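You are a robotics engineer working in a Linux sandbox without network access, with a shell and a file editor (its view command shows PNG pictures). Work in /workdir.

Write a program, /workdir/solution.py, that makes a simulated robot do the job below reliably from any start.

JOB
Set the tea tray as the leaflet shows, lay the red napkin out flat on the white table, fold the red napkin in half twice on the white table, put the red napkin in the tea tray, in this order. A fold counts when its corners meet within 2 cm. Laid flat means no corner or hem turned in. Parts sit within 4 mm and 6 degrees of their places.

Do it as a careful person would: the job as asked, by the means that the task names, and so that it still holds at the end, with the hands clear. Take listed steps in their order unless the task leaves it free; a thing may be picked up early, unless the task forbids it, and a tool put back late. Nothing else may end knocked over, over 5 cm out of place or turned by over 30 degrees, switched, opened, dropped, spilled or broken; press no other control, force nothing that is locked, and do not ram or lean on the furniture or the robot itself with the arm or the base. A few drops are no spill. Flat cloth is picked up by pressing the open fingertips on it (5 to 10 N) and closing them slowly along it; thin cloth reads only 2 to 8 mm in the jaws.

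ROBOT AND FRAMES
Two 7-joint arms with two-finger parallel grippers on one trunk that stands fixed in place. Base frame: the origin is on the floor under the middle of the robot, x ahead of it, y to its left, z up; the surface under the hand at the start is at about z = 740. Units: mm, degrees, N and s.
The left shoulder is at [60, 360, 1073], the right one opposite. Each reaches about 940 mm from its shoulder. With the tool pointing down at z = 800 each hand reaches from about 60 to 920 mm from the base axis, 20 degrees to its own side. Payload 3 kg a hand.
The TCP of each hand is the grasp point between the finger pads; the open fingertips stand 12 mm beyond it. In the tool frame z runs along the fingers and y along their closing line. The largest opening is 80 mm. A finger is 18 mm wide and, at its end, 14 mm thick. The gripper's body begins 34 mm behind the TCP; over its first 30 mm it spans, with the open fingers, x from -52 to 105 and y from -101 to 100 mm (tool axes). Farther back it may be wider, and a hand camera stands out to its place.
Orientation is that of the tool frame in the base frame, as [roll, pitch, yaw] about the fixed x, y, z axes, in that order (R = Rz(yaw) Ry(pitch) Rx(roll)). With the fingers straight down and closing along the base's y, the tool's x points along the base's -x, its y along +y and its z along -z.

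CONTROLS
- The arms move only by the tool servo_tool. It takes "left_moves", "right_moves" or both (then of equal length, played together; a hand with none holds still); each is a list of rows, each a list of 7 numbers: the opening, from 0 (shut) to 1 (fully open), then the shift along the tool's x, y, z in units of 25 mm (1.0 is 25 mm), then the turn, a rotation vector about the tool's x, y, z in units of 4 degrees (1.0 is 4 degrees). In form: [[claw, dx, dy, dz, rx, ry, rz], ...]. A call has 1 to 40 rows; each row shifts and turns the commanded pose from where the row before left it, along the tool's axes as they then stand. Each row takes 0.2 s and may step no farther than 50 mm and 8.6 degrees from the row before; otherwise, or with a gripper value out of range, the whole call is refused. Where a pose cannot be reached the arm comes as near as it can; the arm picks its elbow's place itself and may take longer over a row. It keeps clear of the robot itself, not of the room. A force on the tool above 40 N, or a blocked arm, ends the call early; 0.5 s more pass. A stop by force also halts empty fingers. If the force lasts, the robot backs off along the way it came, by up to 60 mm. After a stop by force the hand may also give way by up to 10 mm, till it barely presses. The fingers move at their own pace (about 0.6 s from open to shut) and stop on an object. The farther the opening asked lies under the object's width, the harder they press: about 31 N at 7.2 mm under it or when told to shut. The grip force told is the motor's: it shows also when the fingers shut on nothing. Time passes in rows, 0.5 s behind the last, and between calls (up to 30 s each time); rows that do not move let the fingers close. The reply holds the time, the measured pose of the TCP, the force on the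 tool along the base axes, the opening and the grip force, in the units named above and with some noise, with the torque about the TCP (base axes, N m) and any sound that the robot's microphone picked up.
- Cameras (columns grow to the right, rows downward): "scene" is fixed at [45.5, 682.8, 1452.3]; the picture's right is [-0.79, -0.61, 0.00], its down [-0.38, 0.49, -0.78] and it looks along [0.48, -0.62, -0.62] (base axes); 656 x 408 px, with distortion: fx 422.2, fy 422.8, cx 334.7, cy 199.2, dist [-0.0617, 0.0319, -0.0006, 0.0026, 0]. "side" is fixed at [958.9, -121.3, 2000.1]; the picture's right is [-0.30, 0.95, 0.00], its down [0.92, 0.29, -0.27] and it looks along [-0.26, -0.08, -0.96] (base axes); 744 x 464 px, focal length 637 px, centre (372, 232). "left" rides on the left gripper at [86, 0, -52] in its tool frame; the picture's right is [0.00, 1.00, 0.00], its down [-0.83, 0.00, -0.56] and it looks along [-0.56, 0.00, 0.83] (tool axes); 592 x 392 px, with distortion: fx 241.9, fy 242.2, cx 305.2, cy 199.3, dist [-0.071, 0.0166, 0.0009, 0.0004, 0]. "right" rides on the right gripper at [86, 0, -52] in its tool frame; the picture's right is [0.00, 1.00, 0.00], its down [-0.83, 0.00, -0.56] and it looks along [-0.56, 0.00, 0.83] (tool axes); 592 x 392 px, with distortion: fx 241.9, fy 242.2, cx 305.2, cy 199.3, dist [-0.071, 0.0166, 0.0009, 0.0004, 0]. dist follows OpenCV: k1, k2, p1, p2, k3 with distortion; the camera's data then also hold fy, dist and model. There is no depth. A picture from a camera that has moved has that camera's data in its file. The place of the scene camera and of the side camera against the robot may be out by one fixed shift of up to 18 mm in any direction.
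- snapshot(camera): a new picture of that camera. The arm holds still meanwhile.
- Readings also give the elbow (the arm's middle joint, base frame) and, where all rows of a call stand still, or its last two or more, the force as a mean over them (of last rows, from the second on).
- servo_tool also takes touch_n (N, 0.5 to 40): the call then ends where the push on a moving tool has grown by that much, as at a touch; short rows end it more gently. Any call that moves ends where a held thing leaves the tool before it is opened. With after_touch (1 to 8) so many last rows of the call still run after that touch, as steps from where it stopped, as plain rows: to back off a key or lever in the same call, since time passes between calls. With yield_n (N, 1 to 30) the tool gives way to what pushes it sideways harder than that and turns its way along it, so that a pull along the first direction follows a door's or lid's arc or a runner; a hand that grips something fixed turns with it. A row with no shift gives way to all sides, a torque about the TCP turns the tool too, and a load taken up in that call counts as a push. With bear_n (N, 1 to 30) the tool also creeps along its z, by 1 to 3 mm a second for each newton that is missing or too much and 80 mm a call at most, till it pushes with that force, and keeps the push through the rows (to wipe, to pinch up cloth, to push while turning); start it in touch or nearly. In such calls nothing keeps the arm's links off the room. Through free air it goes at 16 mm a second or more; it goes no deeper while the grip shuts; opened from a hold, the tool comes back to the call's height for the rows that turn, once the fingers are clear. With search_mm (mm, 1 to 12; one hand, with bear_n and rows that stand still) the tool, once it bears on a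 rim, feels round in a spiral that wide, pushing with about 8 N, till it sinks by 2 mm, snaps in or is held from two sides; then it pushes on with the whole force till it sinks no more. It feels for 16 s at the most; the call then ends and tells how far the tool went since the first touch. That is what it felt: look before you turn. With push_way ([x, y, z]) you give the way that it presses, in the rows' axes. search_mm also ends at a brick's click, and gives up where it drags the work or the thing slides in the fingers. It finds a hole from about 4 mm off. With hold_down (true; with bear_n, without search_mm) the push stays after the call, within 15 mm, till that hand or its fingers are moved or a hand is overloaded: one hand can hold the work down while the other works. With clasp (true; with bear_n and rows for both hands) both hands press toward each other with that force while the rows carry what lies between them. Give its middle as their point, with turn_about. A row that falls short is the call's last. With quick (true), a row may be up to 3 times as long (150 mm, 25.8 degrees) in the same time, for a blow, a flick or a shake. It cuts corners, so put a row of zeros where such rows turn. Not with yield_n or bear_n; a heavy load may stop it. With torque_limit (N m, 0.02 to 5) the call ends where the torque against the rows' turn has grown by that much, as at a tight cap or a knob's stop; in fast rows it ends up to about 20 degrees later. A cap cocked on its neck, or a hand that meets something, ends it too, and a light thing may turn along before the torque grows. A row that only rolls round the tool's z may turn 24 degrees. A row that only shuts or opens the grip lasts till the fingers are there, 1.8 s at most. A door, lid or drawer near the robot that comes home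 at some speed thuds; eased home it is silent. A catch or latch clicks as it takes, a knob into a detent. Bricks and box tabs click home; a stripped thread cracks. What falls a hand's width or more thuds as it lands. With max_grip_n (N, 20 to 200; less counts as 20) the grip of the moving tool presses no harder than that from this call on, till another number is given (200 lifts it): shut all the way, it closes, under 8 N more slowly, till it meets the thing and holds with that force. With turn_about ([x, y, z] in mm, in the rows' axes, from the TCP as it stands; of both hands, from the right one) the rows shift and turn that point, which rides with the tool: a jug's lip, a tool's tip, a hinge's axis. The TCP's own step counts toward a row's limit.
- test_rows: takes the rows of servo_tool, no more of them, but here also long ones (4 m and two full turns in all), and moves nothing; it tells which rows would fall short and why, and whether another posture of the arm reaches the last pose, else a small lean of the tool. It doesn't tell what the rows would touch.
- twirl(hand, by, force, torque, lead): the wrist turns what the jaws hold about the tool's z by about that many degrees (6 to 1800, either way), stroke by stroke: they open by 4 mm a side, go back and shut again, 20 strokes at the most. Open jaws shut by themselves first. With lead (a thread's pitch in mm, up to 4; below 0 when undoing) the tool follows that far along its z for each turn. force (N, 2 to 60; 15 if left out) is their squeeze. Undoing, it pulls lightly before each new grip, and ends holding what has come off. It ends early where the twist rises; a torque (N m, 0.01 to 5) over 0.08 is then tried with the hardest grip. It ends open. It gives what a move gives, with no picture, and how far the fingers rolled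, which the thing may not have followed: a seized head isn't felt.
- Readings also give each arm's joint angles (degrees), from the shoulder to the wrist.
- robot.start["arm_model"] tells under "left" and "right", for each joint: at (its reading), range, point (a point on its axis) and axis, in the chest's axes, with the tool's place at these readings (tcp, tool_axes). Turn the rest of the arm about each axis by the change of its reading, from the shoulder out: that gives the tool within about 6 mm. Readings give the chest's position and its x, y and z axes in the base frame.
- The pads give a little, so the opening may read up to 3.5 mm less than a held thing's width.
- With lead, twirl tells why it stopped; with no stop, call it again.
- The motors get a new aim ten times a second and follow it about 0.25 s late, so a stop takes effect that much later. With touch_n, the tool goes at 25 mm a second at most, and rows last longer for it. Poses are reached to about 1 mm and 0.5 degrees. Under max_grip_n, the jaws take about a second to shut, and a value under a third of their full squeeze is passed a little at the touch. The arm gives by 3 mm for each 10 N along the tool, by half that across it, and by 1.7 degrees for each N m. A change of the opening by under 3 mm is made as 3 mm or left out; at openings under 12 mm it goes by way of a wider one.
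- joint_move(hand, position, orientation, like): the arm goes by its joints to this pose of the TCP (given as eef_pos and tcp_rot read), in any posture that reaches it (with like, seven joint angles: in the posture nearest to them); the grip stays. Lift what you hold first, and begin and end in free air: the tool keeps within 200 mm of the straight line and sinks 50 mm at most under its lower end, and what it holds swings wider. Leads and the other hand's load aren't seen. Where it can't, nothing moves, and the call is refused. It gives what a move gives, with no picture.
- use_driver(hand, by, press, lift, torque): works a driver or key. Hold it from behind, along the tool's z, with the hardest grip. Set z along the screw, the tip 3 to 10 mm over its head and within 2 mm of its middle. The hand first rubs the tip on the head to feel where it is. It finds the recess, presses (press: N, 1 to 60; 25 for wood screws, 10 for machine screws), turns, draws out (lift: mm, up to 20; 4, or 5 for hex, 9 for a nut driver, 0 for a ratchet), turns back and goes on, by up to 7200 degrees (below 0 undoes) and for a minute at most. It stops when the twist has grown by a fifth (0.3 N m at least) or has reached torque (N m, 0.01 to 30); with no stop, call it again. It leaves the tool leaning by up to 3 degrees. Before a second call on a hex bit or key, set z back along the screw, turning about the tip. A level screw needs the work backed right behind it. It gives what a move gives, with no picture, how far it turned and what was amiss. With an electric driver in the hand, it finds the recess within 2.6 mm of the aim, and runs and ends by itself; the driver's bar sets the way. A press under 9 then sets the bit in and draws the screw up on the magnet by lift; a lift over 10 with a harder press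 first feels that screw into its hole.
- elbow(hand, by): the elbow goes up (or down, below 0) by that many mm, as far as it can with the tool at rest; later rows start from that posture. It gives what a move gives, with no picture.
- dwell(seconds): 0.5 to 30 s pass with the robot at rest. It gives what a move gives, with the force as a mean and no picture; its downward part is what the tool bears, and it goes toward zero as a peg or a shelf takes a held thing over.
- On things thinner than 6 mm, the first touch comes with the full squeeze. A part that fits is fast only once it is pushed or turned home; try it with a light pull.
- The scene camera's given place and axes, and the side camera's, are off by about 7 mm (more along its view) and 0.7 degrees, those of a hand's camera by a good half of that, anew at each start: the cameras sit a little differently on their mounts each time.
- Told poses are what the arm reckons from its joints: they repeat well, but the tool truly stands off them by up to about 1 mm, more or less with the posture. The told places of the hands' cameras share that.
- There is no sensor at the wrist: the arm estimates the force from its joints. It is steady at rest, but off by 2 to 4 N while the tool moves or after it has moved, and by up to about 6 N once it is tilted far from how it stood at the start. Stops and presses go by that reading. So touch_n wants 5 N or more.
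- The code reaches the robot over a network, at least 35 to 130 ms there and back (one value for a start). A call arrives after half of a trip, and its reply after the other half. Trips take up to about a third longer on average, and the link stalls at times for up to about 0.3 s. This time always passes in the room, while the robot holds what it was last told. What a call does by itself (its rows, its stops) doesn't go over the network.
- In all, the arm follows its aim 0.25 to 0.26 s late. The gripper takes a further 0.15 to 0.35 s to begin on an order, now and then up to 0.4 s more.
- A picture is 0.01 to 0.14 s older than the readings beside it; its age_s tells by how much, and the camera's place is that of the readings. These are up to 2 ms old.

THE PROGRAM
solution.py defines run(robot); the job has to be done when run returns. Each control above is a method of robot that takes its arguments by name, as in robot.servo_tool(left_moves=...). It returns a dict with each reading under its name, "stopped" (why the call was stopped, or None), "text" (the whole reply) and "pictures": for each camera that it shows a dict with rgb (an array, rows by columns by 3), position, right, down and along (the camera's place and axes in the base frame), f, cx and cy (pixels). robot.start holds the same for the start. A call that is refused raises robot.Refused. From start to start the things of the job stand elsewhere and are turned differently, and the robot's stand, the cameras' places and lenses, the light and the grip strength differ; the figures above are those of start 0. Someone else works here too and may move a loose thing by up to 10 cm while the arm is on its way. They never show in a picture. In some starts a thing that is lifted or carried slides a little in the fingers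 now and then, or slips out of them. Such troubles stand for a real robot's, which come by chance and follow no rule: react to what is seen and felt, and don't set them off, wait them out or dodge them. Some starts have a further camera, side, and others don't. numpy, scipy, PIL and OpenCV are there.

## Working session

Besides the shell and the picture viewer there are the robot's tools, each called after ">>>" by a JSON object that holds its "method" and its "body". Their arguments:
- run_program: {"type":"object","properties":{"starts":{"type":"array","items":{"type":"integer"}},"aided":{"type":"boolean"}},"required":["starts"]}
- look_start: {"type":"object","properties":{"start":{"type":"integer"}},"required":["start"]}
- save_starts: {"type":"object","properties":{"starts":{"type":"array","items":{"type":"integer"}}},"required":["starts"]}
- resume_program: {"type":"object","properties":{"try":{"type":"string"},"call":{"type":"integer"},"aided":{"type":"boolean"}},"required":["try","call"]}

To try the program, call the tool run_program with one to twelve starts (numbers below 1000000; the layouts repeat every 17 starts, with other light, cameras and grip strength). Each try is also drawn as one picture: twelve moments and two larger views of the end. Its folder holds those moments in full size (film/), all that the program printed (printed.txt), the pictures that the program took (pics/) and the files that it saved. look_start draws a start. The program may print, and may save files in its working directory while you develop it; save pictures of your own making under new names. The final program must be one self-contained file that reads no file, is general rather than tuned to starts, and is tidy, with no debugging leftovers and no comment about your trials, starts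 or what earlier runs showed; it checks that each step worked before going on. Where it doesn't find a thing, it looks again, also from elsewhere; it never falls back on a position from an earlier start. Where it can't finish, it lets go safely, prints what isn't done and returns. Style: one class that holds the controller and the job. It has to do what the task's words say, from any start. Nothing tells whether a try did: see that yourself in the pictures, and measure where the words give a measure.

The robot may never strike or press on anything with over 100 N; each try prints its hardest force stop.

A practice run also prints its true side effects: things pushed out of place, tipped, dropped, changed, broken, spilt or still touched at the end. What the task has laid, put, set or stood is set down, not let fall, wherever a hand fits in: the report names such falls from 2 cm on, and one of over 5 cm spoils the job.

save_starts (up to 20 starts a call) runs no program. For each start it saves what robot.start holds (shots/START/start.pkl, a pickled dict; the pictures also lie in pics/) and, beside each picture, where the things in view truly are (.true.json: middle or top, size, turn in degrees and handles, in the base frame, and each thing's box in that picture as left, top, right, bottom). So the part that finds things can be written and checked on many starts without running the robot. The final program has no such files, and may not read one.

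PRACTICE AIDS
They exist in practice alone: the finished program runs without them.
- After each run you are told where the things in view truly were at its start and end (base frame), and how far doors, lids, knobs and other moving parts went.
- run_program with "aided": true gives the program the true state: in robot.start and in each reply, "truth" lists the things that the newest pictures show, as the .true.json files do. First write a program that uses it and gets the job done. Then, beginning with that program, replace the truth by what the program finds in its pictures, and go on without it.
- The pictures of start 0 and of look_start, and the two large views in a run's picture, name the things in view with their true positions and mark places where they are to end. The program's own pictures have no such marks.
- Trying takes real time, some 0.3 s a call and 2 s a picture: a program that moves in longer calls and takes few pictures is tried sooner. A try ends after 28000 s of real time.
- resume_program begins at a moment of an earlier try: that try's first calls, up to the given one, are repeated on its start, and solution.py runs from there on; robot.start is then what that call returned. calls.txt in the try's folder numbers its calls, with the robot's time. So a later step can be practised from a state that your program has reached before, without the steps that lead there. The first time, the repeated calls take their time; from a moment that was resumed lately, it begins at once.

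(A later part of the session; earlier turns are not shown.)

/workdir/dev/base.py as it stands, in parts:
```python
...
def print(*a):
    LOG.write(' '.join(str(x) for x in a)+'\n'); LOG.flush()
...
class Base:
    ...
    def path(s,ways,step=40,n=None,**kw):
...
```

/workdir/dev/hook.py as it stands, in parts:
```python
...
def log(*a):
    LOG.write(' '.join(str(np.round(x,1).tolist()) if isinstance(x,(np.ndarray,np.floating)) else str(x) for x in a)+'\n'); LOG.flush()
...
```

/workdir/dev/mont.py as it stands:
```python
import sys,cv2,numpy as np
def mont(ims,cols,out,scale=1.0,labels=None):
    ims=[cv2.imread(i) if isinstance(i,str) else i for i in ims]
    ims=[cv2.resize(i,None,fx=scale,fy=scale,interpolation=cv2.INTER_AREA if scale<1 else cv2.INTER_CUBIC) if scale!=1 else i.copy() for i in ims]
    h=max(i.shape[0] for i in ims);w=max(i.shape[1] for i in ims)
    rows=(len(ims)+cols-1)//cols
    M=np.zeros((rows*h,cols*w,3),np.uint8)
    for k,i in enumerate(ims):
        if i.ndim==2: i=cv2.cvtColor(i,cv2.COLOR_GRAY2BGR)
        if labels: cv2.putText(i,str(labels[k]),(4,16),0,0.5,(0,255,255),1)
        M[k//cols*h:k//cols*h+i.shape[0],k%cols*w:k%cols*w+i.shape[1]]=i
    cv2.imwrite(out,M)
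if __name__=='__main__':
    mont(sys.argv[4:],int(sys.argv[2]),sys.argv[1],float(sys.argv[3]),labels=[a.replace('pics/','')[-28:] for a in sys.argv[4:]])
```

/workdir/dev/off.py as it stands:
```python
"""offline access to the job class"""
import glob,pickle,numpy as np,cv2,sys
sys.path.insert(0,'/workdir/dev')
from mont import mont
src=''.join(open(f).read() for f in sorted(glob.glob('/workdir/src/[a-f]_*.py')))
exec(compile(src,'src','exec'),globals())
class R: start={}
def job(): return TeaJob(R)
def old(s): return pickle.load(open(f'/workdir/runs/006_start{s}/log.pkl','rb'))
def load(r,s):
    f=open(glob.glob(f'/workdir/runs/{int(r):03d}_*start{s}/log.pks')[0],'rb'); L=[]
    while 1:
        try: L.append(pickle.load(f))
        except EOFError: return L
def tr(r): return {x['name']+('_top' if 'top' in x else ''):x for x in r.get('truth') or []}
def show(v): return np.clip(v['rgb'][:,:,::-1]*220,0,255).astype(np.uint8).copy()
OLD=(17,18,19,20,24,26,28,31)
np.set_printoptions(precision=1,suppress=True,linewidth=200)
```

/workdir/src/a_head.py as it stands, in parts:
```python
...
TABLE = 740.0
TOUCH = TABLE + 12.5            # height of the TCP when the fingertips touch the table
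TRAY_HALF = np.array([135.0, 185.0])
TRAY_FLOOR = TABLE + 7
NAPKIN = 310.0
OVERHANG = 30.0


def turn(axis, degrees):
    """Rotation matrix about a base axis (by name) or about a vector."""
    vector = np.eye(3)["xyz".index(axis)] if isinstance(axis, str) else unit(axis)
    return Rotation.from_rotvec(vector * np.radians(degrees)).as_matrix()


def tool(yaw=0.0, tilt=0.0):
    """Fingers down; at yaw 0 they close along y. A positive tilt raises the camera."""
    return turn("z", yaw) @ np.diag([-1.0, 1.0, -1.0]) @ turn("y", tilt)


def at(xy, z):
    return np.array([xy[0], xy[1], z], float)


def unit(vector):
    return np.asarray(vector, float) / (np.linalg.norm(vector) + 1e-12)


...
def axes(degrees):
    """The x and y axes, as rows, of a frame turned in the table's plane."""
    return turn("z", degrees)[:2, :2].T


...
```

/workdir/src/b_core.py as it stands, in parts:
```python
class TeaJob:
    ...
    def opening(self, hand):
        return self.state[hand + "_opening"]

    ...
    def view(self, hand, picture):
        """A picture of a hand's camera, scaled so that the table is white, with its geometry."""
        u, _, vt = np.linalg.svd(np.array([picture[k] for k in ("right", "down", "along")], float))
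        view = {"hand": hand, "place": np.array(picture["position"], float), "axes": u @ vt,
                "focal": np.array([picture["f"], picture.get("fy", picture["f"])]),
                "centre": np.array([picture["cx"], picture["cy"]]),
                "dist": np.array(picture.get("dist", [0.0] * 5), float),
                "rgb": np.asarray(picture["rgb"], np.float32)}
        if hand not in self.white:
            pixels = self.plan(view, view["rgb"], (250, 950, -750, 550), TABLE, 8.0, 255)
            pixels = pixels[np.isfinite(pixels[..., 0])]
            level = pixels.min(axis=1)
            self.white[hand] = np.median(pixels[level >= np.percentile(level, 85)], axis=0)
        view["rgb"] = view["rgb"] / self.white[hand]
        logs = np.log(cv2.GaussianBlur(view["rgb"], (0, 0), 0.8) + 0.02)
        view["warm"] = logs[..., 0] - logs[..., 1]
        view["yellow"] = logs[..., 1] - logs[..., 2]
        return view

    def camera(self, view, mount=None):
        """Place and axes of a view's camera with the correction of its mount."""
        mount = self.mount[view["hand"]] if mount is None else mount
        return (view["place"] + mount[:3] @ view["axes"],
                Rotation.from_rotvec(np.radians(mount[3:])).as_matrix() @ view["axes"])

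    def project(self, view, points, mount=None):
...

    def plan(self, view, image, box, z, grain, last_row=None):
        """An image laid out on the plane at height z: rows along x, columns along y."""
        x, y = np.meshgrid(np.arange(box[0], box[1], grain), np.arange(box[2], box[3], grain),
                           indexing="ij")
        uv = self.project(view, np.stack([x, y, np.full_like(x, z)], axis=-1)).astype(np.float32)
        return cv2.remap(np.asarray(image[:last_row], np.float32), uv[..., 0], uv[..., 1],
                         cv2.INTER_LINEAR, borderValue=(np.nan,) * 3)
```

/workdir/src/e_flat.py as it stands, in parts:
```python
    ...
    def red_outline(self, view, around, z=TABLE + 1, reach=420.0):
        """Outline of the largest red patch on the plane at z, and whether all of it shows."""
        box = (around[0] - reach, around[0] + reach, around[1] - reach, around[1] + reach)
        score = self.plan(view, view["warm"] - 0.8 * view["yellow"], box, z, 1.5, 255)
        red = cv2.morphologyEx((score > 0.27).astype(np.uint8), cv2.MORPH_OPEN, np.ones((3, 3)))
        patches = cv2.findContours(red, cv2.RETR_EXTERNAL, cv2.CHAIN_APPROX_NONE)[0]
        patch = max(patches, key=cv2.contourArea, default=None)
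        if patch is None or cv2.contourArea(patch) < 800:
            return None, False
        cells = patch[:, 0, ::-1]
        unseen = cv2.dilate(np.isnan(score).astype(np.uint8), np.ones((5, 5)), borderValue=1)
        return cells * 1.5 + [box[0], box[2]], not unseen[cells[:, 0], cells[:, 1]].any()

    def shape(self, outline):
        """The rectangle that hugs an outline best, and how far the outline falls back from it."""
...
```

```bash
cd /workdir; for s in 17 18 19 20 24 26 28 31; do echo == $s; grep -E "DONE|MOVED" runs/006_start$s/log.txt runs/006_start$s/printed.txt -h | cut -c1-100 | tr '\n' ';'; echo; grep -h "left the tool" runs/006_start$s/log.txt | cut -c1-220; done; grep -lE "left the tool" runs/*/log.txt; grep -B3 -A2 -hE "left the tool" runs/022*/log.txt runs/02[01]*/log.txt runs/01*/log.txt| cut -c1-150 | head -40
```

```text
== 17
DONE tea glass [ 0.5  0.  41. ] 0 [747.0, 835.0];MOVED tea infuser [ 610. -426.  776.] [520.0, -465.0, 776.0];DONE tea infuser [ 0.5  0.  61. ] 0 [775.0, 847.0];DONE sugar pot [ 0.  0. 25.] 0 [747.0, 802.0];DONE sugar pot lid [-1.  0. 61.] 0 [795.0, 827.0];DONE milk jug [-0.5  0.  31. ] 0 [747.0, 816.0];
== 18
DONE tea glass [-0.5  1.  41. ] 0 [747.0, 835.0];DONE tea infuser [-0.5  0.  61. ] 0 [775.0, 847.0];DONE sugar pot [-1.  0. 25.] 0 [747.0, 802.0];DONE sugar pot lid [-1.  0. 61.] 0 [795.0, 827.0];DONE milk jug [-1.5  0.  31. ] 0 [747.0, 816.0];
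== 19
DONE tea glass [ 0.5  0.  41. ] 0 [747.0, 835.0];DONE tea infuser [-0.5  1.  61. ] 0 [775.0, 847.0];DONE sugar pot [ 1.  0. 25.] 0 [747.0, 802.0];DONE sugar pot lid [-1.  0. 61.] 0 [795.0, 827.0];DONE milk jug [-1.5 -1.  31. ] 0 [747.0, 816.0];
== 20
DONE tea glass [ 0.5  1.  41. ] 0 [747.0, 835.0];DONE tea infuser [ 0.5  0.  61. ] 0 [775.0, 847.0];DONE sugar pot [ 0.  0. 25.] 0 [747.0, 802.0];DONE sugar pot lid [ 0.  0. 61.] 0 [795.0, 827.0];DONE milk jug [-0.5  0.  31. ] 0 [747.0, 816.0];
== 24
DONE tea glass [-0.5  0.  41. ] 0 [747.0, 835.0];DONE tea infuser [-0.5  0.  61. ] 0 [775.0, 847.0];DONE sugar pot [ 0.  1. 25.] 0 [747.0, 802.0];DONE sugar pot lid [ 0.  1. 61.] 0 [795.0, 827.0];DONE milk jug [-0.5  1.  31. ] 0 [747.0, 816.0];
== 26
DONE tea glass [-0.5  0.  41. ] 0 [747.0, 835.0];DONE tea infuser [-0.5  1.  61. ] 0 [775.0, 847.0];DONE sugar pot [ 0.  0. 25.] 0 [747.0, 802.0];DONE sugar pot lid [-2.  1. 61.] 0 [795.0, 827.0];DONE milk jug [ 0.5  0.  31. ] 0 [747.0, 816.0];
== 28
DONE tea glass [-0.5 -1.  41. ] 0 [747.0, 835.0];DONE tea infuser [-0.5 -2.  61. ] 0 [775.0, 847.0];DONE sugar pot [ 1.  0. 25.] 0 [747.0, 802.0];MOVED sugar pot lid [483. -22. 756.] [485.0, 47.0, 756.0];DONE sugar pot lid [-1. -1. 61.] 0 [795.0, 827.0];DONE milk jug [-0.5 -1.  31. ] 0 [747.0, 816.0];
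== 31
DONE tea glass [ 0.5  1.  41. ] 0 [747.0, 835.0];MOVED tea infuser [ 461. -375.  776.] [466.0, -461.0, 776.0];DONE tea infuser [ 0.5  0.  61. ] 0 [775.0, 847.0];DONE sugar pot [-1.  0. 25.] 0 [747.0, 802.0];DONE sugar pot lid [ 0.  0. 61.] 0 [795.0, 827.0];DONE milk jug [ 0.5  1.  31. ] 0 [747.0, 816.0];
runs/007_start16/log.txt
runs/008_start12/log.txt
runs/010_start2/log.txt
runs/022_start1/log.txt
runs/022_start6/log.txt
  #1 [3] park/setup left n=12 [429.3, 470.2, 1060.2] [179.8, -10.1, -179.8] F [0.6, -0.6, -0.2] open 79.9 
  #2 [6] setup right n=12 [505.1, -33.1, 879.2] [-179.9, 0.0, -179.9] F [-0.8, 0.1, -0.9] open 79.9 
  #3 [9] setup right n=4 [504.9, -33.5, 808.3] [-179.9, -0.1, -180.0] F [-0.3, 0.3, -1.0] open 56.8 
  #4 [10] setup right n=18 [521.2, -52.1, 900.3] [179.8, -0.1, 180.0] F [-0.4, 0.1, 0.0] open 3.3 STOP stopped in row 4 (right hand): the held thing l
  #5 [19] setup right n=40 [621.1, -171.7, 871.8] [179.8, 0.0, 180.0] F [-1.3, 0.4, -0.9] open 0.0 
  #6 [27] setup right n=40 [721.2, -291.8, 843.1] [179.8, -0.1, 180.0] F [-0.4, 1.7, -0.5] open 0.0 
--
  #82 [173] both/midfold right n=5 [556.2, 94.7, 785.2] [179.9, 14.6, -87.2] F [0.2, -0.7, -0.2] open 80.0 
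  #83 [174] both/midfold left n=1 [551.6, 199.5, 760.0] [179.6, 15.1, 92.6] F [0.5, 0.6, -1.1] open 79.0 
  #83 [174] both/midfold right n=1 [557.7, 93.9, 760.7] [179.8, 15.1, -86.8] F [0.2, -0.1, -1.1] open 80.0 
  #84 [180] midfold left n=16 [553.1, 196.4, 757.1] [179.3, 14.8, 92.5] F [-0.5, 0.1, 3.2] open 14.0 STOP stopped in row 12 (right hand): the held thi
  #84 [180] midfold right n=16 [559.5, 97.3, 756.2] [-179.7, 15.6, -87.1] F [-0.4, 0.0, 0.1] open 12.0 STOP stopped in row 12 (right hand): the held t
  #85 [182] both/midfold left n=7 [550.9, 199.0, 786.0] [180.0, 15.0, 93.0] F [0.3, -1.1, 0.8] open 3.0 
  #85 [182] both/midfold right n=7 [556.5, 94.5, 787.5] [179.9, 15.0, -87.2] F [-0.2, 0.6, -2.6] open 3.2 
--
  #1 [3] park/setup left n=11 [430.2, 470.2, 1061.0] [180.0, -9.8, 180.0] F [-1.1, -0.4, -1.3] open 80.0 
  #2 [5] setup right n=10 [459.2, -108.5, 880.7] [180.0, 0.0, 180.0] F [1.0, -0.7, 0.4] open 80.0 
  #3 [8] setup right n=4 [458.6, -108.9, 807.5] [180.0, 0.0, 180.0] F [0.1, -1.3, 0.5] open 56.8 
  #4 [10] setup right n=17 [546.6, -205.8, 899.8] [179.7, -0.2, 179.7] F [0.6, -0.9, 1.4] open 3.4 STOP stopped in row 6 (right hand): the held thing 
  #5 [18] setup right n=40 [649.9, -318.0, 858.8] [179.8, -0.1, 179.8] F [1.1, 0.0, 0.7] open 0.0 
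  #6 [27] setup right n=40 [753.3, -429.7, 817.8] [179.7, -0.1, 179.8] F [-0.3, -1.0, 1.1] open 0.0 
```

```bash
cd /workdir; cat > src/c_tray.py <<'E'

    def edges(self, view, points, tangents, reach):
        """Near each point of an outline, the sharpest change of colour across it.

        Gives the pixels, the directions across and the sharpness, which is 0 out of sight.
        """
        uv = self.project(view, points)
        along = unit(self.project(view, points + tangents) - uv)
        across = along[:, ::-1] * [1, -1]
        steps = np.arange(-reach - 3, reach + 3.01, 0.25)
        spots = (uv[:, None] + steps[:, None] * across[:, None]).astype(np.float32)
        colours = sum(cv2.remap(view["rgb"], spots + np.float32(k * along[:, None]), None,
                                cv2.INTER_LINEAR) for k in (-1, 0, 1)) / 3
        change = np.linalg.norm(gaussian_filter1d(colours, 3, axis=1, order=1), axis=2) * 4
        rows, best = np.arange(len(uv)), 12 + change[:, 12:-12].argmax(axis=1)
        before, peak, after = (change[rows, best + k] for k in (-1, 0, 1))
        offset = steps[best] + np.clip((before - after) / (before - 2 * peak + after - 1e-9) / 8, -0.2, 0.2)
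        found = self.in_sight(view, uv) & (peak >= before) & (peak >= after)
        return uv + offset[:, None] * across, across, peak * found

    def in_sight(self, view, uv):
        """Which pixels lie in the picture and are not hidden by the hand's own fingers."""
        aside = np.abs(uv[..., 0] - view["centre"][0])
        fingers = (uv[..., 1] > FINGER_ROW) & (aside > 1.4 * view["opening"] - 50)
        return np.all((uv > 6) & (uv < np.array(view["rgb"].shape[1::-1]) - 6), axis=-1) & ~fingers

    # ------------------------------------------------ the tray and the table

    def on_tray(self, offset):
        return self.tray[:2] + np.asarray(offset, float) @ axes(self.tray[2])

    def spot_tray(self, view):
        """Rough place and turn of the tray: a wooden oblong with a rim of something else, or None."""
        wood = (view["warm"] > 0.12) & (view["yellow"] > 0.8 * view["warm"] - 0.03) & (view["yellow"] < 0.9)
        seen = np.nan_to_num(self.plan(view, wood * 2.0 - 1, TABLE_BOX, TABLE + 18, 4.0, FINGER_ROW))
        cells = np.stack(np.meshgrid(*[np.arange(-260, 261, 4.0)] * 2, indexing="ij"), axis=-1)
        best, place = 1.1, None
        for yaw in range(-30, 31, 3):
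            out = (np.abs(cells @ axes(yaw).T) - TRAY_HALF).max(axis=-1)
            inner, border = (out < 0) & (out > -40), (out > 0) & (out < 24)
            score = cv2.filter2D(seen, -1, np.float32(inner / inner.sum() - border / border.sum()),
                                 borderType=cv2.BORDER_CONSTANT)
            if score.max() > best:
                cell = np.array(np.unravel_index(score.argmax(), score.shape))
                best, place = score.max(), np.append(cell * 4.0 + TABLE_BOX[::2], yaw)
        return place

    def tray_rim(self, tray):
        """Points on the outside of the tray's rim, and the outward direction at each."""
        points, outward = [], []
        for k, sign in ((0, 1), (0, -1), (1, 1), (1, -1)):
            for shift in np.arange(18 - TRAY_HALF[1 - k], TRAY_HALF[1 - k] - 17, 8.0):
                points.append(np.roll([sign * TRAY_HALF[k], shift], k))
                outward.append(np.roll([sign, 0.0], k))
        points, outward = np.array(points) @ axes(tray[2]) + tray[:2], np.array(outward) @ axes(tray[2])
        return np.insert(points, 2, TRAY_RIM, axis=1), np.insert(outward, 2, 0, axis=1)

    def fit_tray(self, views, move_tray=True, move_camera=False):
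        """Fit the tray's place, the camera's mount, or both, to the rim; True if the rim fits."""
        hand = views[0]["hand"]
        start = np.concatenate([self.tray, self.mount[hand]])
        play = np.concatenate([np.full(3, 100 if move_tray else 1e-3),
                               np.repeat([3, 0.4], 3) if move_camera else np.full(6, 1e-3)])
        fit = start
        for reach in (14, 6, 3, 2):
            points, outward = self.tray_rim(fit[:3])
            found = []
            for view in views:
                pixels, across, sharpness = self.edges(view, points, np.cross(outward, [0, 0, 1]), reach)
                inside = np.sum((view["place"] - points) * outward, axis=1) < 0
                found.append((view, pixels, across, (sharpness > 0.08) & inside))

            def misses(values):
                rim = self.tray_rim(values[:3])[0]
                return np.concatenate([
                    np.sum((self.project(view, rim, values[3:]) - pixels) * across, axis=1)[good]
                    for view, pixels, across, good in found] + [0.3 * (values - start) / play])

            fit = least_squares(misses, fit, loss="cauchy", f_scale=reach / 6).x
            self.mount[hand] = fit[3:]
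        if np.sum(np.abs(misses(fit)[:-9]) < 0.7) < 40 * len(views):
            self.mount[hand] = start[3:]
            return False
        self.tray = fit[:3]
        return True

    def table_edge(self, view, inside, way):
        """Coordinate of the table's edge that lies from the point inside along an axis, or None."""
        way = np.array(way, float)
        aside = np.linspace(-150, 150, 31)[:, None] * np.abs(way[::-1])
        steps = np.arange(0, 400, 0.5)
        points = np.insert(inside + aside[:, None] + steps[:, None] * way, 2, TABLE, axis=2)
        uv = self.project(view, points).astype(np.float32)
        light = cv2.remap(view["rgb"].min(axis=2), uv, None, cv2.INTER_LINEAR)
        drop = -gaussian_filter1d(light, 3, axis=1, order=1) * self.in_sight(view, uv)
        drop = np.percentile(drop, 35, axis=0)
        return (inside + way * steps[drop.argmax()]) @ np.abs(way) if drop.max() > 0.008 else None
E
python3 - <<'E'
s=open('/workdir/src/a_head.py').read()
s=s.replace("TRAY_HALF = np.array([135.0, 185.0])\n","TABLE_BOX = (200, 1000, -800, 600)\nFINGER_ROW = 255                # the fingers show below this row of a hand camera's picture\nTRAY_HALF = np.array([133.8, 183.6])\nTRAY_RIM = TABLE + 20\n")
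s=s.replace("    return np.asarray(vector, float) / (np.linalg.norm(vector) + 1e-12)","    return np.asarray(vector, float) / (np.linalg.norm(vector, axis=-1, keepdims=True) + 1e-12)")
open('/workdir/src/a_head.py','w').write(s)
s=open('/workdir/src/b_core.py').read()
s=s.replace('''"rgb": np.asarray(picture["rgb"], np.float32)}''','''"opening": self.opening(hand), "rgb": np.asarray(picture["rgb"], np.float32)}''').replace("(250, 950, -750, 550), TABLE, 8.0, 255)","TABLE_BOX, TABLE, 8.0, FINGER_ROW)")
open('/workdir/src/b_core.py','w').write(s)
s=open('/workdir/src/e_flat.py').read()
s=s.replace("1.5, 255)","1.5, FINGER_ROW)")
open('/workdir/src/e_flat.py','w').write(s)
E
cat >> dev/off.py <<'E'
def V(j,x):
    j.state=x[3]; return j.view(x[0],x[2]['pictures'][x[0]])
E
cat > dev/t1.py <<'E'
import sys,time; sys.path.insert(0,'/workdir/dev')
from off import *
np.set_printoptions(precision=2)
for s in OLD:
    L=old(s); j=job(); T={}
    for x in L[:9]: T.update(tr(x[2]))
    t=np.array(T['tea tray']['centre'][:2]+[0.])
    g=lambda tag:[V(j,x) for x in L if x[1]==tag and x[0]=='right']
    sv=g('survey'); t0=time.time(); j.tray=j.spot_tray(sv[0]); r=j.tray-t
    ok0=j.fit_tray(sv); r1=j.tray-t
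    ok=j.fit_tray(sv+g('over')+g('tray'),True,True); m=j.mount['right'].copy(); r2=j.tray-t
    e=[j.table_edge(v,j.tray[:2]-[150,0],(-1,0)) for v in sv+g('over')]
    j.mount['right']=np.zeros(6); j.fit_tray(g('tray'),True,True)
    print(s,r,ok0,r1,ok,r2,m,'| 3 views',j.tray-t,j.mount['right']-m,np.array([x-t[0]+263 if x else np.nan for x in e]),'%.1fs'%(time.time()-t0))
E
python3 dev/t1.py
```

```text
Traceback (most recent call last):
  File "/workdir/dev/t1.py", line 9, in <module>
    sv=g('survey'); t0=time.time(); j.tray=j.spot_tray(sv[0]); r=j.tray-t
                                                                 ~~~~~~^~
TypeError: unsupported operand type(s) for -: 'NoneType' and 'float'
```

```bash
cd /workdir; cat > dev/t2.py <<'E'
import sys,time; sys.path.insert(0,'/workdir/dev')
from off import *
ims=[]
for s in OLD:
    L=old(s); j=job(); v=[V(j,x) for x in L if x[1]=='survey' and x[0]=='right'][0]
    wood = (v["warm"] > 0.12) & (v["yellow"] > 0.8 * v["warm"] - 0.03) & (v["yellow"] < 0.9)
    im=show(v); im[wood]=im[wood]//2+np.uint8([0,100,0]); ims.append(im); print(s,j.spot_tray(v))
mont(ims,4,'v/a.png',.6,[str(s) for s in OLD])
E
python3 dev/t2.py
```

```text
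17 None
18 None
19 None
20 None
24 [ 524. -108.    0.]
26 None
28 None
31 None
```

View /workdir/v/a.png

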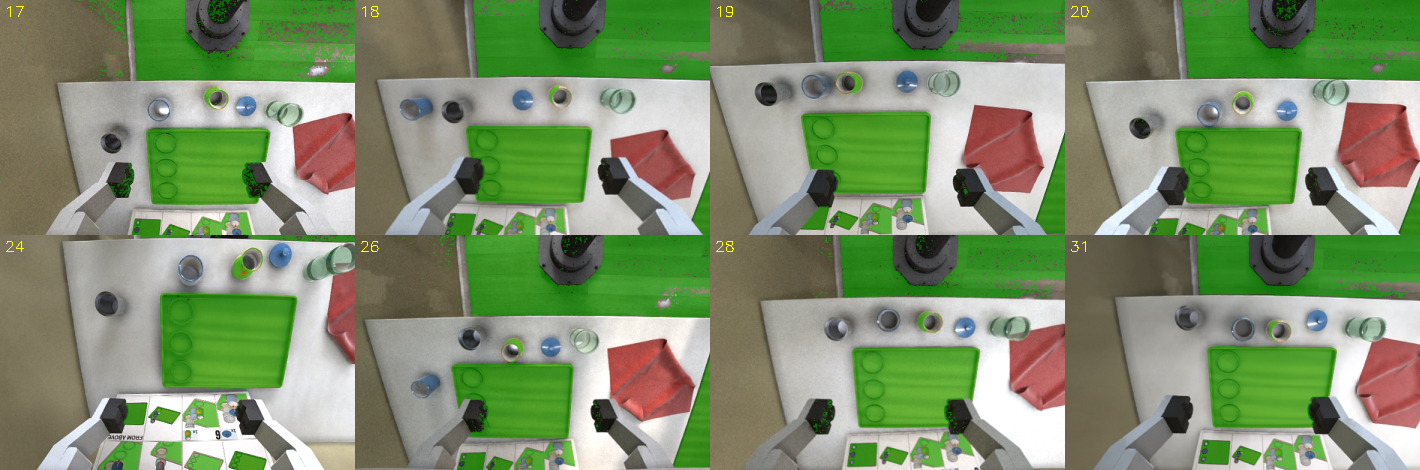

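```bash
cd /workdir; python3 - <<'E'
s=open('/workdir/src/c_tray.py').read()
i=s.index('    def in_sight'); k=s.index('    # ------------------------------------------------ the tray')
s=s[:i]+s[k:]
s=s.replace("TABLE + 18, 4.0, FINGER_ROW))","TRAY_RIM, 4.0))").replace("best, place = 1.1, None","best, place = 0.9, None")
open('/workdir/src/c_tray.py','w').write(s)
s=open('/workdir/src/b_core.py').read()
i=s.index('    def plan(')
s=s[:i]+'''    def in_sight(self, view, uv):
        """Which pixels lie in the picture and are not hidden by the hand's own fingers."""
        aside = np.abs(uv[..., 0] - view["centre"][0])
        fingers = (uv[..., 1] > FINGER_ROW) & (aside > view["opening"] - 10)
        return np.all((uv > 4) & (uv < np.array(view["rgb"].shape[1::-1]) - 5), axis=-1) & ~fingers

    def sample(self, view, image, points):
        """An image's values at a grid of points in space; NaN where they are out of sight."""
        uv = self.project(view, points).astype(np.float32)
        values = cv2.remap(np.asarray(image, np.float32), uv, None, cv2.INTER_LINEAR)
        values[~self.in_sight(view, uv)] = np.nan
        return values

    def plan(self, view, image, box, z, grain):
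        """An image laid out on the plane at height z: rows along x, columns along y."""
        x, y = np.meshgrid(np.arange(box[0], box[1], grain), np.arange(box[2], box[3], grain),
                           indexing="ij")
        return self.sample(view, image, np.stack([x, y, np.full_like(x, z)], axis=-1))
'''
s=s.replace("TABLE, 8.0, FINGER_ROW)","TABLE, 8.0)")
open('/workdir/src/b_core.py','w').write(s)
s=open('/workdir/src/e_flat.py').read()
s=s.replace("1.5, FINGER_ROW)","1.5)")
open('/workdir/src/e_flat.py','w').write(s)
s=open('/workdir/src/c_tray.py').read()
s=s.replace('''        uv = self.project(view, points).astype(np.float32)
        light = cv2.remap(view["rgb"].min(axis=2), uv, None, cv2.INTER_LINEAR)
        drop = -gaussian_filter1d(light, 3, axis=1, order=1) * self.in_sight(view, uv)
        drop = np.percentile(drop, 35, axis=0)
''','''        light = self.sample(view, view["rgb"].min(axis=2), points)
        drop = np.median(np.nan_to_num(-gaussian_filter1d(light, 3, axis=1, order=1)), axis=0)
''')
open('/workdir/src/c_tray.py','w').write(s)
E
python3 dev/t1.py
```

```text
17 [-9.  4.  0.] True [-5.08  4.11  0.08] False [-5.08  4.11  0.08] [-0.  0. -0.  0. -0. -0.] | 3 views [-0.1   0.03  0.12] [-3.1   1.6  -1.57  0.09  0.12  0.07] [-13.58 -11.58 -12.58] 2.3s
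18 [-13.   0.   0.] True [ 3.85  0.59 -0.89] False [ 3.85  0.59 -0.89] [-0. -0.  0. -0. -0. -0.] | 3 views [ 0.08 -0.3   0.1 ] [-1.91  5.5   3.24  0.4   0.06  0.18] [-21.15 -20.15 -20.15] 2.5s
19 [-3.  2.  0.] True [12.1  -1.54  0.67] True [ 6.08 -2.12  0.8 ] [-9.16 -0.    3.59 -0.1  -0.56  0.6 ] | 3 views [1.25 5.3  2.38] [ 4.34 -0.8  12.54  0.35 -0.64  1.24] [-14.42 -12.92 -15.42] 2.7s
20 [-9. -4.  0.] False [-9. -4.  0.] True [ 0.32 -0.21  0.17] [ 1.14 -0.12  6.28  0.49 -0.02  0.2 ] | 3 views [ 0.06 -0.1   0.3 ] [-0.51 -0.34  0.13  0.07 -0.1   0.1 ] [-11.68 -10.68 -11.18] 2.3s
24 [-1.  2.  0.] True [ 3.21  1.3  -0.23] True [3.87 3.16 1.16] [-5.43 -3.65  6.84  0.74 -1.17  1.11] | 3 views [10.12  3.9  -2.23] [-16.66  -5.21   6.39   0.74  -3.08  -5.18] [  nan -6.13 -9.13] 3.1s
26 [-5.  2.  0.] True [-8.21 -2.14  0.03] True [ 0.93 -0.94  0.09] [-0.64 -2.38 -7.46  0.47 -0.19 -0.05] | 3 views [ 0.77 -0.86  0.18] [-0.73 -0.05  0.18  0.01 -0.13  0.05] [-11.07 -10.07 -10.57] 2.2s
28 [-7. -4.  0.] True [-5.44 -3.91  0.59] True [-1.42  0.25  0.47] [ 2.51  0.19 -1.21  0.17 -0.18  0.1 ] | 3 views [-1.14  0.18  0.29] [-0.28  0.12  0.06 -0.03 -0.02 -0.2 ] [-12.42 -10.92 -11.42] 1.7s
31 [-7.  0.  0.] True [-4.5   0.75 -1.45] True [-0.56 -0.06  0.24] [-1.66  4.37  3.98 -0.   -0.09  0.51] | 3 views [-0.22 -0.16 -0.  ] [-0.24  0.02  0.04 -0.01 -0.   -0.26] [-12.06 -10.56 -12.06] 2.0s
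```

```bash
cd /workdir; cat > dev/t2.py <<'E'
import sys,time; sys.path.insert(0,'/workdir/dev')
from off import *
ims=[]
for s,tag,k in((31,'over',0),(19,'over',0),(19,'tray',1),(24,'tray',0)):
    L=old(s); j=job(); T={}
    for x in L[:9]: T.update(tr(x[2]))
    j.tray=t=np.array(T['tea tray']['centre'][:2]+[0.])
    g=lambda tag:[V(j,x) for x in L if x[1]==tag and x[0]=='right']
    if s==31: j.fit_tray(g('tray'),True,True)
    v=g(tag)[k]; im=show(v); P,N=j.tray_rim(t)
    px,a,sh=j.edges(v,P,np.cross(N,[0,0,1]),14)
    for p,q in zip(px,sh):
        if q>.08: cv2.circle(im,tuple(p.round().astype(int)),1,(0,255,0),-1)
    for p in j.project(v,P): cv2.circle(im,tuple(p.round().astype(int)),0,(255,0,0),-1)
    for y in range(-300,300,20): cv2.circle(im,tuple(j.project(v,np.array([t[0]-263,t[1]+y,740.])).round().astype(int)),1,(0,0,255),-1)
    ims.append(im)
mont(ims,2,'v/a.png',1.1,list('abcd'))
E
python3 dev/t2.py
```

```text
(no output)
```

View /workdir/v/a.png

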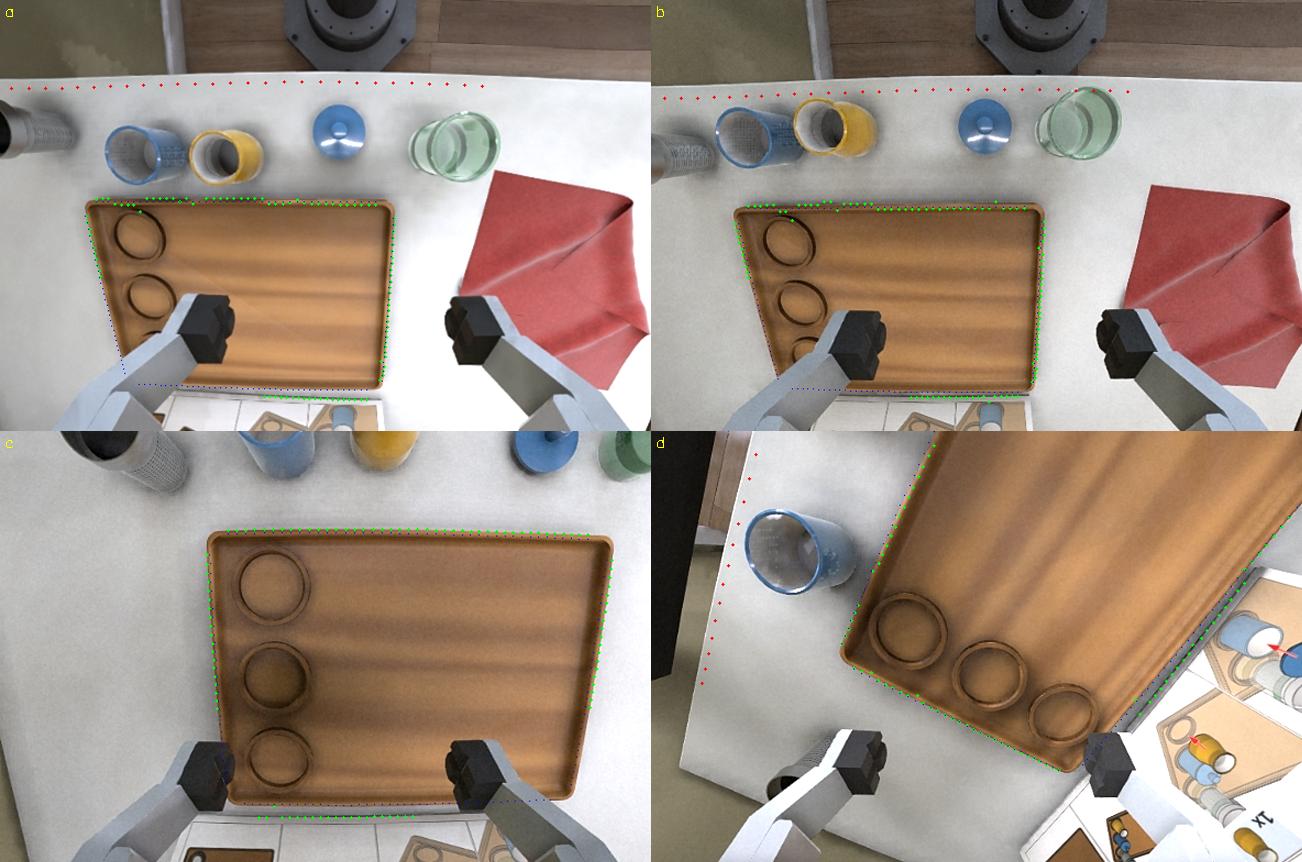

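```bash
cd /workdir; python3 - <<'E'
s=open('/workdir/src/c_tray.py').read()
i=s.index('    def edges'); k=s.index('    # ------------------------------------------------ the tray')
s=s[:i]+'''    def edges(self, view, tint, points, outward, reach):
        """Near each point of an outline, where a tint falls off most sharply toward the outside.

        Gives the pixels, the directions across and the sharpness, which is 0 out of sight.
        """
        uv = self.project(view, points)
        along = unit(self.project(view, points + np.cross([0, 0, 1], outward)) - uv)
        across = along[:, ::-1] * [-1, 1]
        steps = np.arange(-reach - 3, reach + 3.01, 0.25)
        spots = (uv[:, None] + steps[:, None] * across[:, None]).astype(np.float32)
        image = view["rgb"] @ np.float32(tint)
        values = sum(cv2.remap(image, spots + np.float32(k * along[:, None]), None, cv2.INTER_LINEAR)
                     for k in (-1, 0, 1)) / 3
        fall = -4 * gaussian_filter1d(values, 3, axis=1, order=1)
        rows, best = np.arange(len(uv)), 12 + fall[:, 12:-12].argmax(axis=1)
        before, peak, after = (fall[rows, best + k] for k in (-1, 0, 1))
        offset = steps[best] + np.clip((before - after) / (before - 2 * peak + after - 1e-9) / 8, -0.2, 0.2)
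        found = self.in_sight(view, uv) & (peak >= before) & (peak >= after)
        return uv + offset[:, None] * across, across, peak * found

'''+s[k:]
s=s.replace("self.edges(view, points, np.cross(outward, [0, 0, 1]), reach)","self.edges(view, (1, 0, -1), points, outward, reach)").replace("sharpness > 0.08","sharpness > 0.025")
open('/workdir/src/c_tray.py','w').write(s)
E
sed -i 's/t\[0\]+263/t[0]+275/' dev/t1.py; python3 dev/t1.py
```

```text
17 [-9.  4.  0.] True [-5.19  4.46  0.14] True [-0.38  0.19  0.17] [-2.98  1.55 -1.68  0.1   0.15  0.1 ] | 3 views [-0.48  0.23  0.26] [-0.22  0.15  0.03 -0.03 -0.04  0.06] [0.12 1.62 0.62] 1.2s
18 [-13.   0.   0.] True [-9.41  2.53 -0.07] True [-0.4  -0.01  0.19] [-1.55  6.12  3.1   0.28  0.13  0.25] | 3 views [-0.66  0.13  0.36] [-0.65 -0.38  0.12  0.08 -0.14  0.14] [-0.4  0.6  0.1] 1.3s
19 [-3.  2.  0.] True [-1.26  2.73  0.06] True [ 0.12  0.06 -0.1 ] [-1.21 -1.66  5.2   0.53 -0.09 -0.33] | 3 views [ 0.02  0.08 -0.03] [ 0.    0.84  0.08 -0.18 -0.01  0.1 ] [0.62 1.12 1.12] 1.4s
20 [-9. -4.  0.] True [-2.21  1.2   0.1 ] True [ 0.33 -0.05  0.05] [ 0.91 -0.15  6.17  0.49 -0.03  0.04] | 3 views [ 0.2  -0.01  0.13] [-0.14 -0.01  0.01  0.   -0.03  0.08] [0.33 1.33 1.33] 1.4s
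24 [-1.  2.  0.] True [-0.52  1.64 -0.41] True [-0.77 -0.62 -0.09] [ 2.35  0.21 -2.3   0.04  0.55  0.43] | 3 views [-0.77 -0.65 -0.09] [-0.54  0.19 -0.06 -0.04 -0.1   0.02] [  nan -0.27  0.23] 1.1s
26 [-5.  2.  0.] True [-8.44 -1.88  0.18] True [ 0.76 -0.77  0.04] [-1.11 -2.27 -7.5   0.44 -0.23 -0.19] | 3 views [ 0.51 -0.66  0.2 ] [-0.74 -0.09  0.14  0.02 -0.15  0.15] [0.76 1.26 1.76] 1.6s
28 [-7. -4.  0.] True [-4.15 -3.3   0.61] True [-1.15  0.42  0.29] [ 2.7   1.   -1.46  0.01 -0.12 -0.06] | 3 views [-1.24  0.47  0.35] [-0.18 -0.03  0.02  0.01 -0.04  0.05] [-0.65  0.35 -0.15] 1.3s
31 [-7.  0.  0.] True [-3.04 -0.37 -0.23] True [-0.46  0.1   0.13] [-1.55  4.52  3.66 -0.04 -0.04  0.41] | 3 views [-0.22  0.02 -0.02] [-0.12  0.23  0.04 -0.05  0.   -0.17] [0.04 1.04 0.04] 1.3s
```

```bash
cd /workdir; python3 - <<'E'
s=open('/workdir/src/a_head.py').read()
s=s.replace("OVERHANG = 30.0\n",'''OVERHANG = 30.0

# profile: (radius, height) from the foot up. tint: the mix of red, green and blue that marks the part.
# grip: height of the TCP over the foot. ring: its place across the tray. seat: height of its foot there.
PARTS = {
    "tea glass": dict(profile=[(25, 0), (28.7, 88)], tint=(-1, 1, 0),
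                      grip=68, width=56.5, ring=86.5, seat=7),
    "tea infuser": dict(profile=[(20, 0), (23, 60), (28, 60.1), (28, 72)], tint=(-0.5, 0, 0),
                        grip=72, width=56.3, ring=86.5, seat=35),
    "sugar pot": dict(profile=[(26, 0), (28.5, 8), (28.5, 55)], tint=(-1, 0, 1),
                      grip=44, width=57, ring=0, seat=7),
    "sugar pot lid": dict(profile=[(23.5, 0), (23.5, 6), (29, 6.1), (29, 9), (7, 15), (8.3, 31.5)],
                          tint=(-1, 0, 1), grip=26, width=16.2, ring=0, seat=56),
    "milk jug": dict(profile=[(25, 0), (28.5, 22), (21.5, 53), (25.3, 69)], tint=(0, 1, -1),
                     grip=54, width=46.7, ring=-86.5, seat=7),
}
''')
open('/workdir/src/a_head.py','w').write(s)
E
cat > src/d_parts.py <<'E'

    # ------------------------------------------------------ seeing the parts

    def silhouette(self, view, name, foot):
        """Points on the outline of an upright part, from its foot, and the outward direction at each."""
        radii, heights = np.array(PARTS[name]["profile"], float).T
        levels = np.union1d(heights, np.arange(0, heights[-1], 4.0))
        radii = np.interp(levels, heights, radii)
        angles = np.radians(np.arange(0, 360, 4.0))
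        outward = np.tile(np.stack([np.cos(angles), np.sin(angles), 0 * angles], axis=1), (len(levels), 1))
        points = outward * np.repeat(radii, len(angles))[:, None]
        points[:, 2] = np.repeat(levels, len(angles))
        rays = self.camera(view)[0] - foot - points
        passing = points[:, None, :2] + (rays[:, :2] / rays[:, 2:])[:, None] * (levels - points[:, 2:])[..., None]
        free = (np.linalg.norm(passing, axis=2) - radii).min(axis=1) > -0.1
        points, outward = points[free], outward[free]
        apart = np.unique(np.round(self.project(view, points + foot) / 2), axis=0, return_index=True)[1]
        return points[apart], outward[apart]
E
cat >> dev/off.py <<'E'
_C={}
def cal(s):
    L=old(s); j=job(); T={}
    for x in L[:9]: T.update(tr(x[2]))
    j.tray=np.array(T['tea tray']['centre'][:2]+[0.]); g=lambda tag:[V(j,x) for x in L if x[1]==tag and x[0]=='right']
    j.fit_tray(g('survey')+g('over')+g('tray'),True,True); return j,L,T
def foot(x): return np.array(x['centre'][:2]+[x['foot_top_z'][0]],float)
E
cat > dev/t3.py <<'E'
import sys,time; sys.path.insert(0,'/workdir/dev')
from off import *
np.set_printoptions(precision=2)
S={}; ims=[]
for s in OLD:
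    j,L,T=cal(s)
    for x in L:
        k,_,n=x[1].partition(' ')
        for n in ([n] if k in('hover','done') else PARTS if k=='over' else []):
            if n not in tr(x[2]): continue
            v=V(j,x); f=foot(tr(x[2])[n]); P,N=j.silhouette(v,n,f)
            a=j.sample(v,v['rgb'],(f+P-2*N)[None])[0]; b=j.sample(v,v['rgb'],(f+P+2*N)[None])[0]; ok=np.isfinite(a[:,0]+b[:,0]); a,b=a[ok],b[ok]
            l=np.log(a+.02); S.setdefault((n,k),[]).append(np.c_[l[:,0]-l[:,1],l[:,1]-l[:,2],a.mean(1),(a-b)@PARTS[n]['tint']])
            if s==19 and k!='over':
                im=cv2.resize(show(v),None,fx=2,fy=2); uv=j.project(v,f+P)*2+.5
                for p in uv: cv2.circle(im,tuple(p.round().astype(int)),0,(0,0,255),-1)
                c=np.clip(uv.mean(0).astype(int),140,[1040,640]); ims.append(im[c[1]-140:c[1]+140,c[0]-140:c[0]+140])
for k in sorted(S): print(k,*np.percentile(np.concatenate(S[k]),[15,50,85],axis=0).T)
mont(ims[0::2]+ims[1::2],5,'v/a.png',1,['']*10)
E
python3 dev/t3.py
```

```text
('milk jug', 'done') [0.19 0.25 0.3 ] [0.56 0.94 1.47] [0.29 0.43 0.55] [0.13 0.19 0.3 ]
('milk jug', 'hover') [0.13 0.19 0.22] [0.31 0.55 0.75] [0.46 0.6  0.78] [0.12 0.21 0.3 ]
('milk jug', 'over') [0.11 0.15 0.19] [0.24 0.36 0.52] [0.5  0.62 0.76] [0.1  0.18 0.25]
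('sugar pot', 'done') [-0.29 -0.18  0.08] [-0.26 -0.17 -0.05] [0.21 0.35 0.52] [0.07 0.25 0.45]
('sugar pot', 'hover') [-0.29 -0.17 -0.07] [-0.24 -0.16 -0.07] [0.38 0.51 0.67] [0.08 0.15 0.38]
('sugar pot', 'over') [-0.26 -0.16 -0.06] [-0.21 -0.15 -0.05] [0.39 0.48 0.62] [0.04 0.12 0.22]
('sugar pot lid', 'done') [-0.45 -0.31 -0.22] [-0.28 -0.22 -0.14] [0.26 0.35 0.44] [0.15 0.29 0.45]
('sugar pot lid', 'hover') [-0.42 -0.36 -0.24] [-0.3  -0.27 -0.21] [0.38 0.48 0.62] [0.19 0.27 0.35]
('sugar pot lid', 'over') [-0.39 -0.29 -0.18] [-0.3  -0.24 -0.18] [0.44 0.53 0.63] [0.17 0.24 0.31]
('tea glass', 'done') [-0.13 -0.05  0.05] [0.1  0.17 0.4 ] [0.38 0.53 0.75] [0.02 0.08 0.13]
('tea glass', 'hover') [-0.16 -0.12 -0.08] [0.05 0.09 0.14] [0.61 0.82 1.01] [0.05 0.09 0.15]
('tea glass', 'over') [-0.16 -0.11 -0.07] [0.06 0.1  0.14] [0.56 0.69 0.84] [0.02 0.06 0.1 ]
('tea infuser', 'done') [-0.06  0.03  0.09] [0.07 0.19 0.39] [0.15 0.3  0.52] [-0.    0.08  0.28]
('tea infuser', 'hover') [-0.03 -0.    0.04] [-0.02  0.03  0.18] [0.19 0.37 0.52] [-0.02  0.11  0.27]
('tea infuser', 'over') [-0.02 -0.    0.03] [-0.01  0.03  0.1 ] [0.28 0.42 0.53] [-0.01  0.05  0.17]
```

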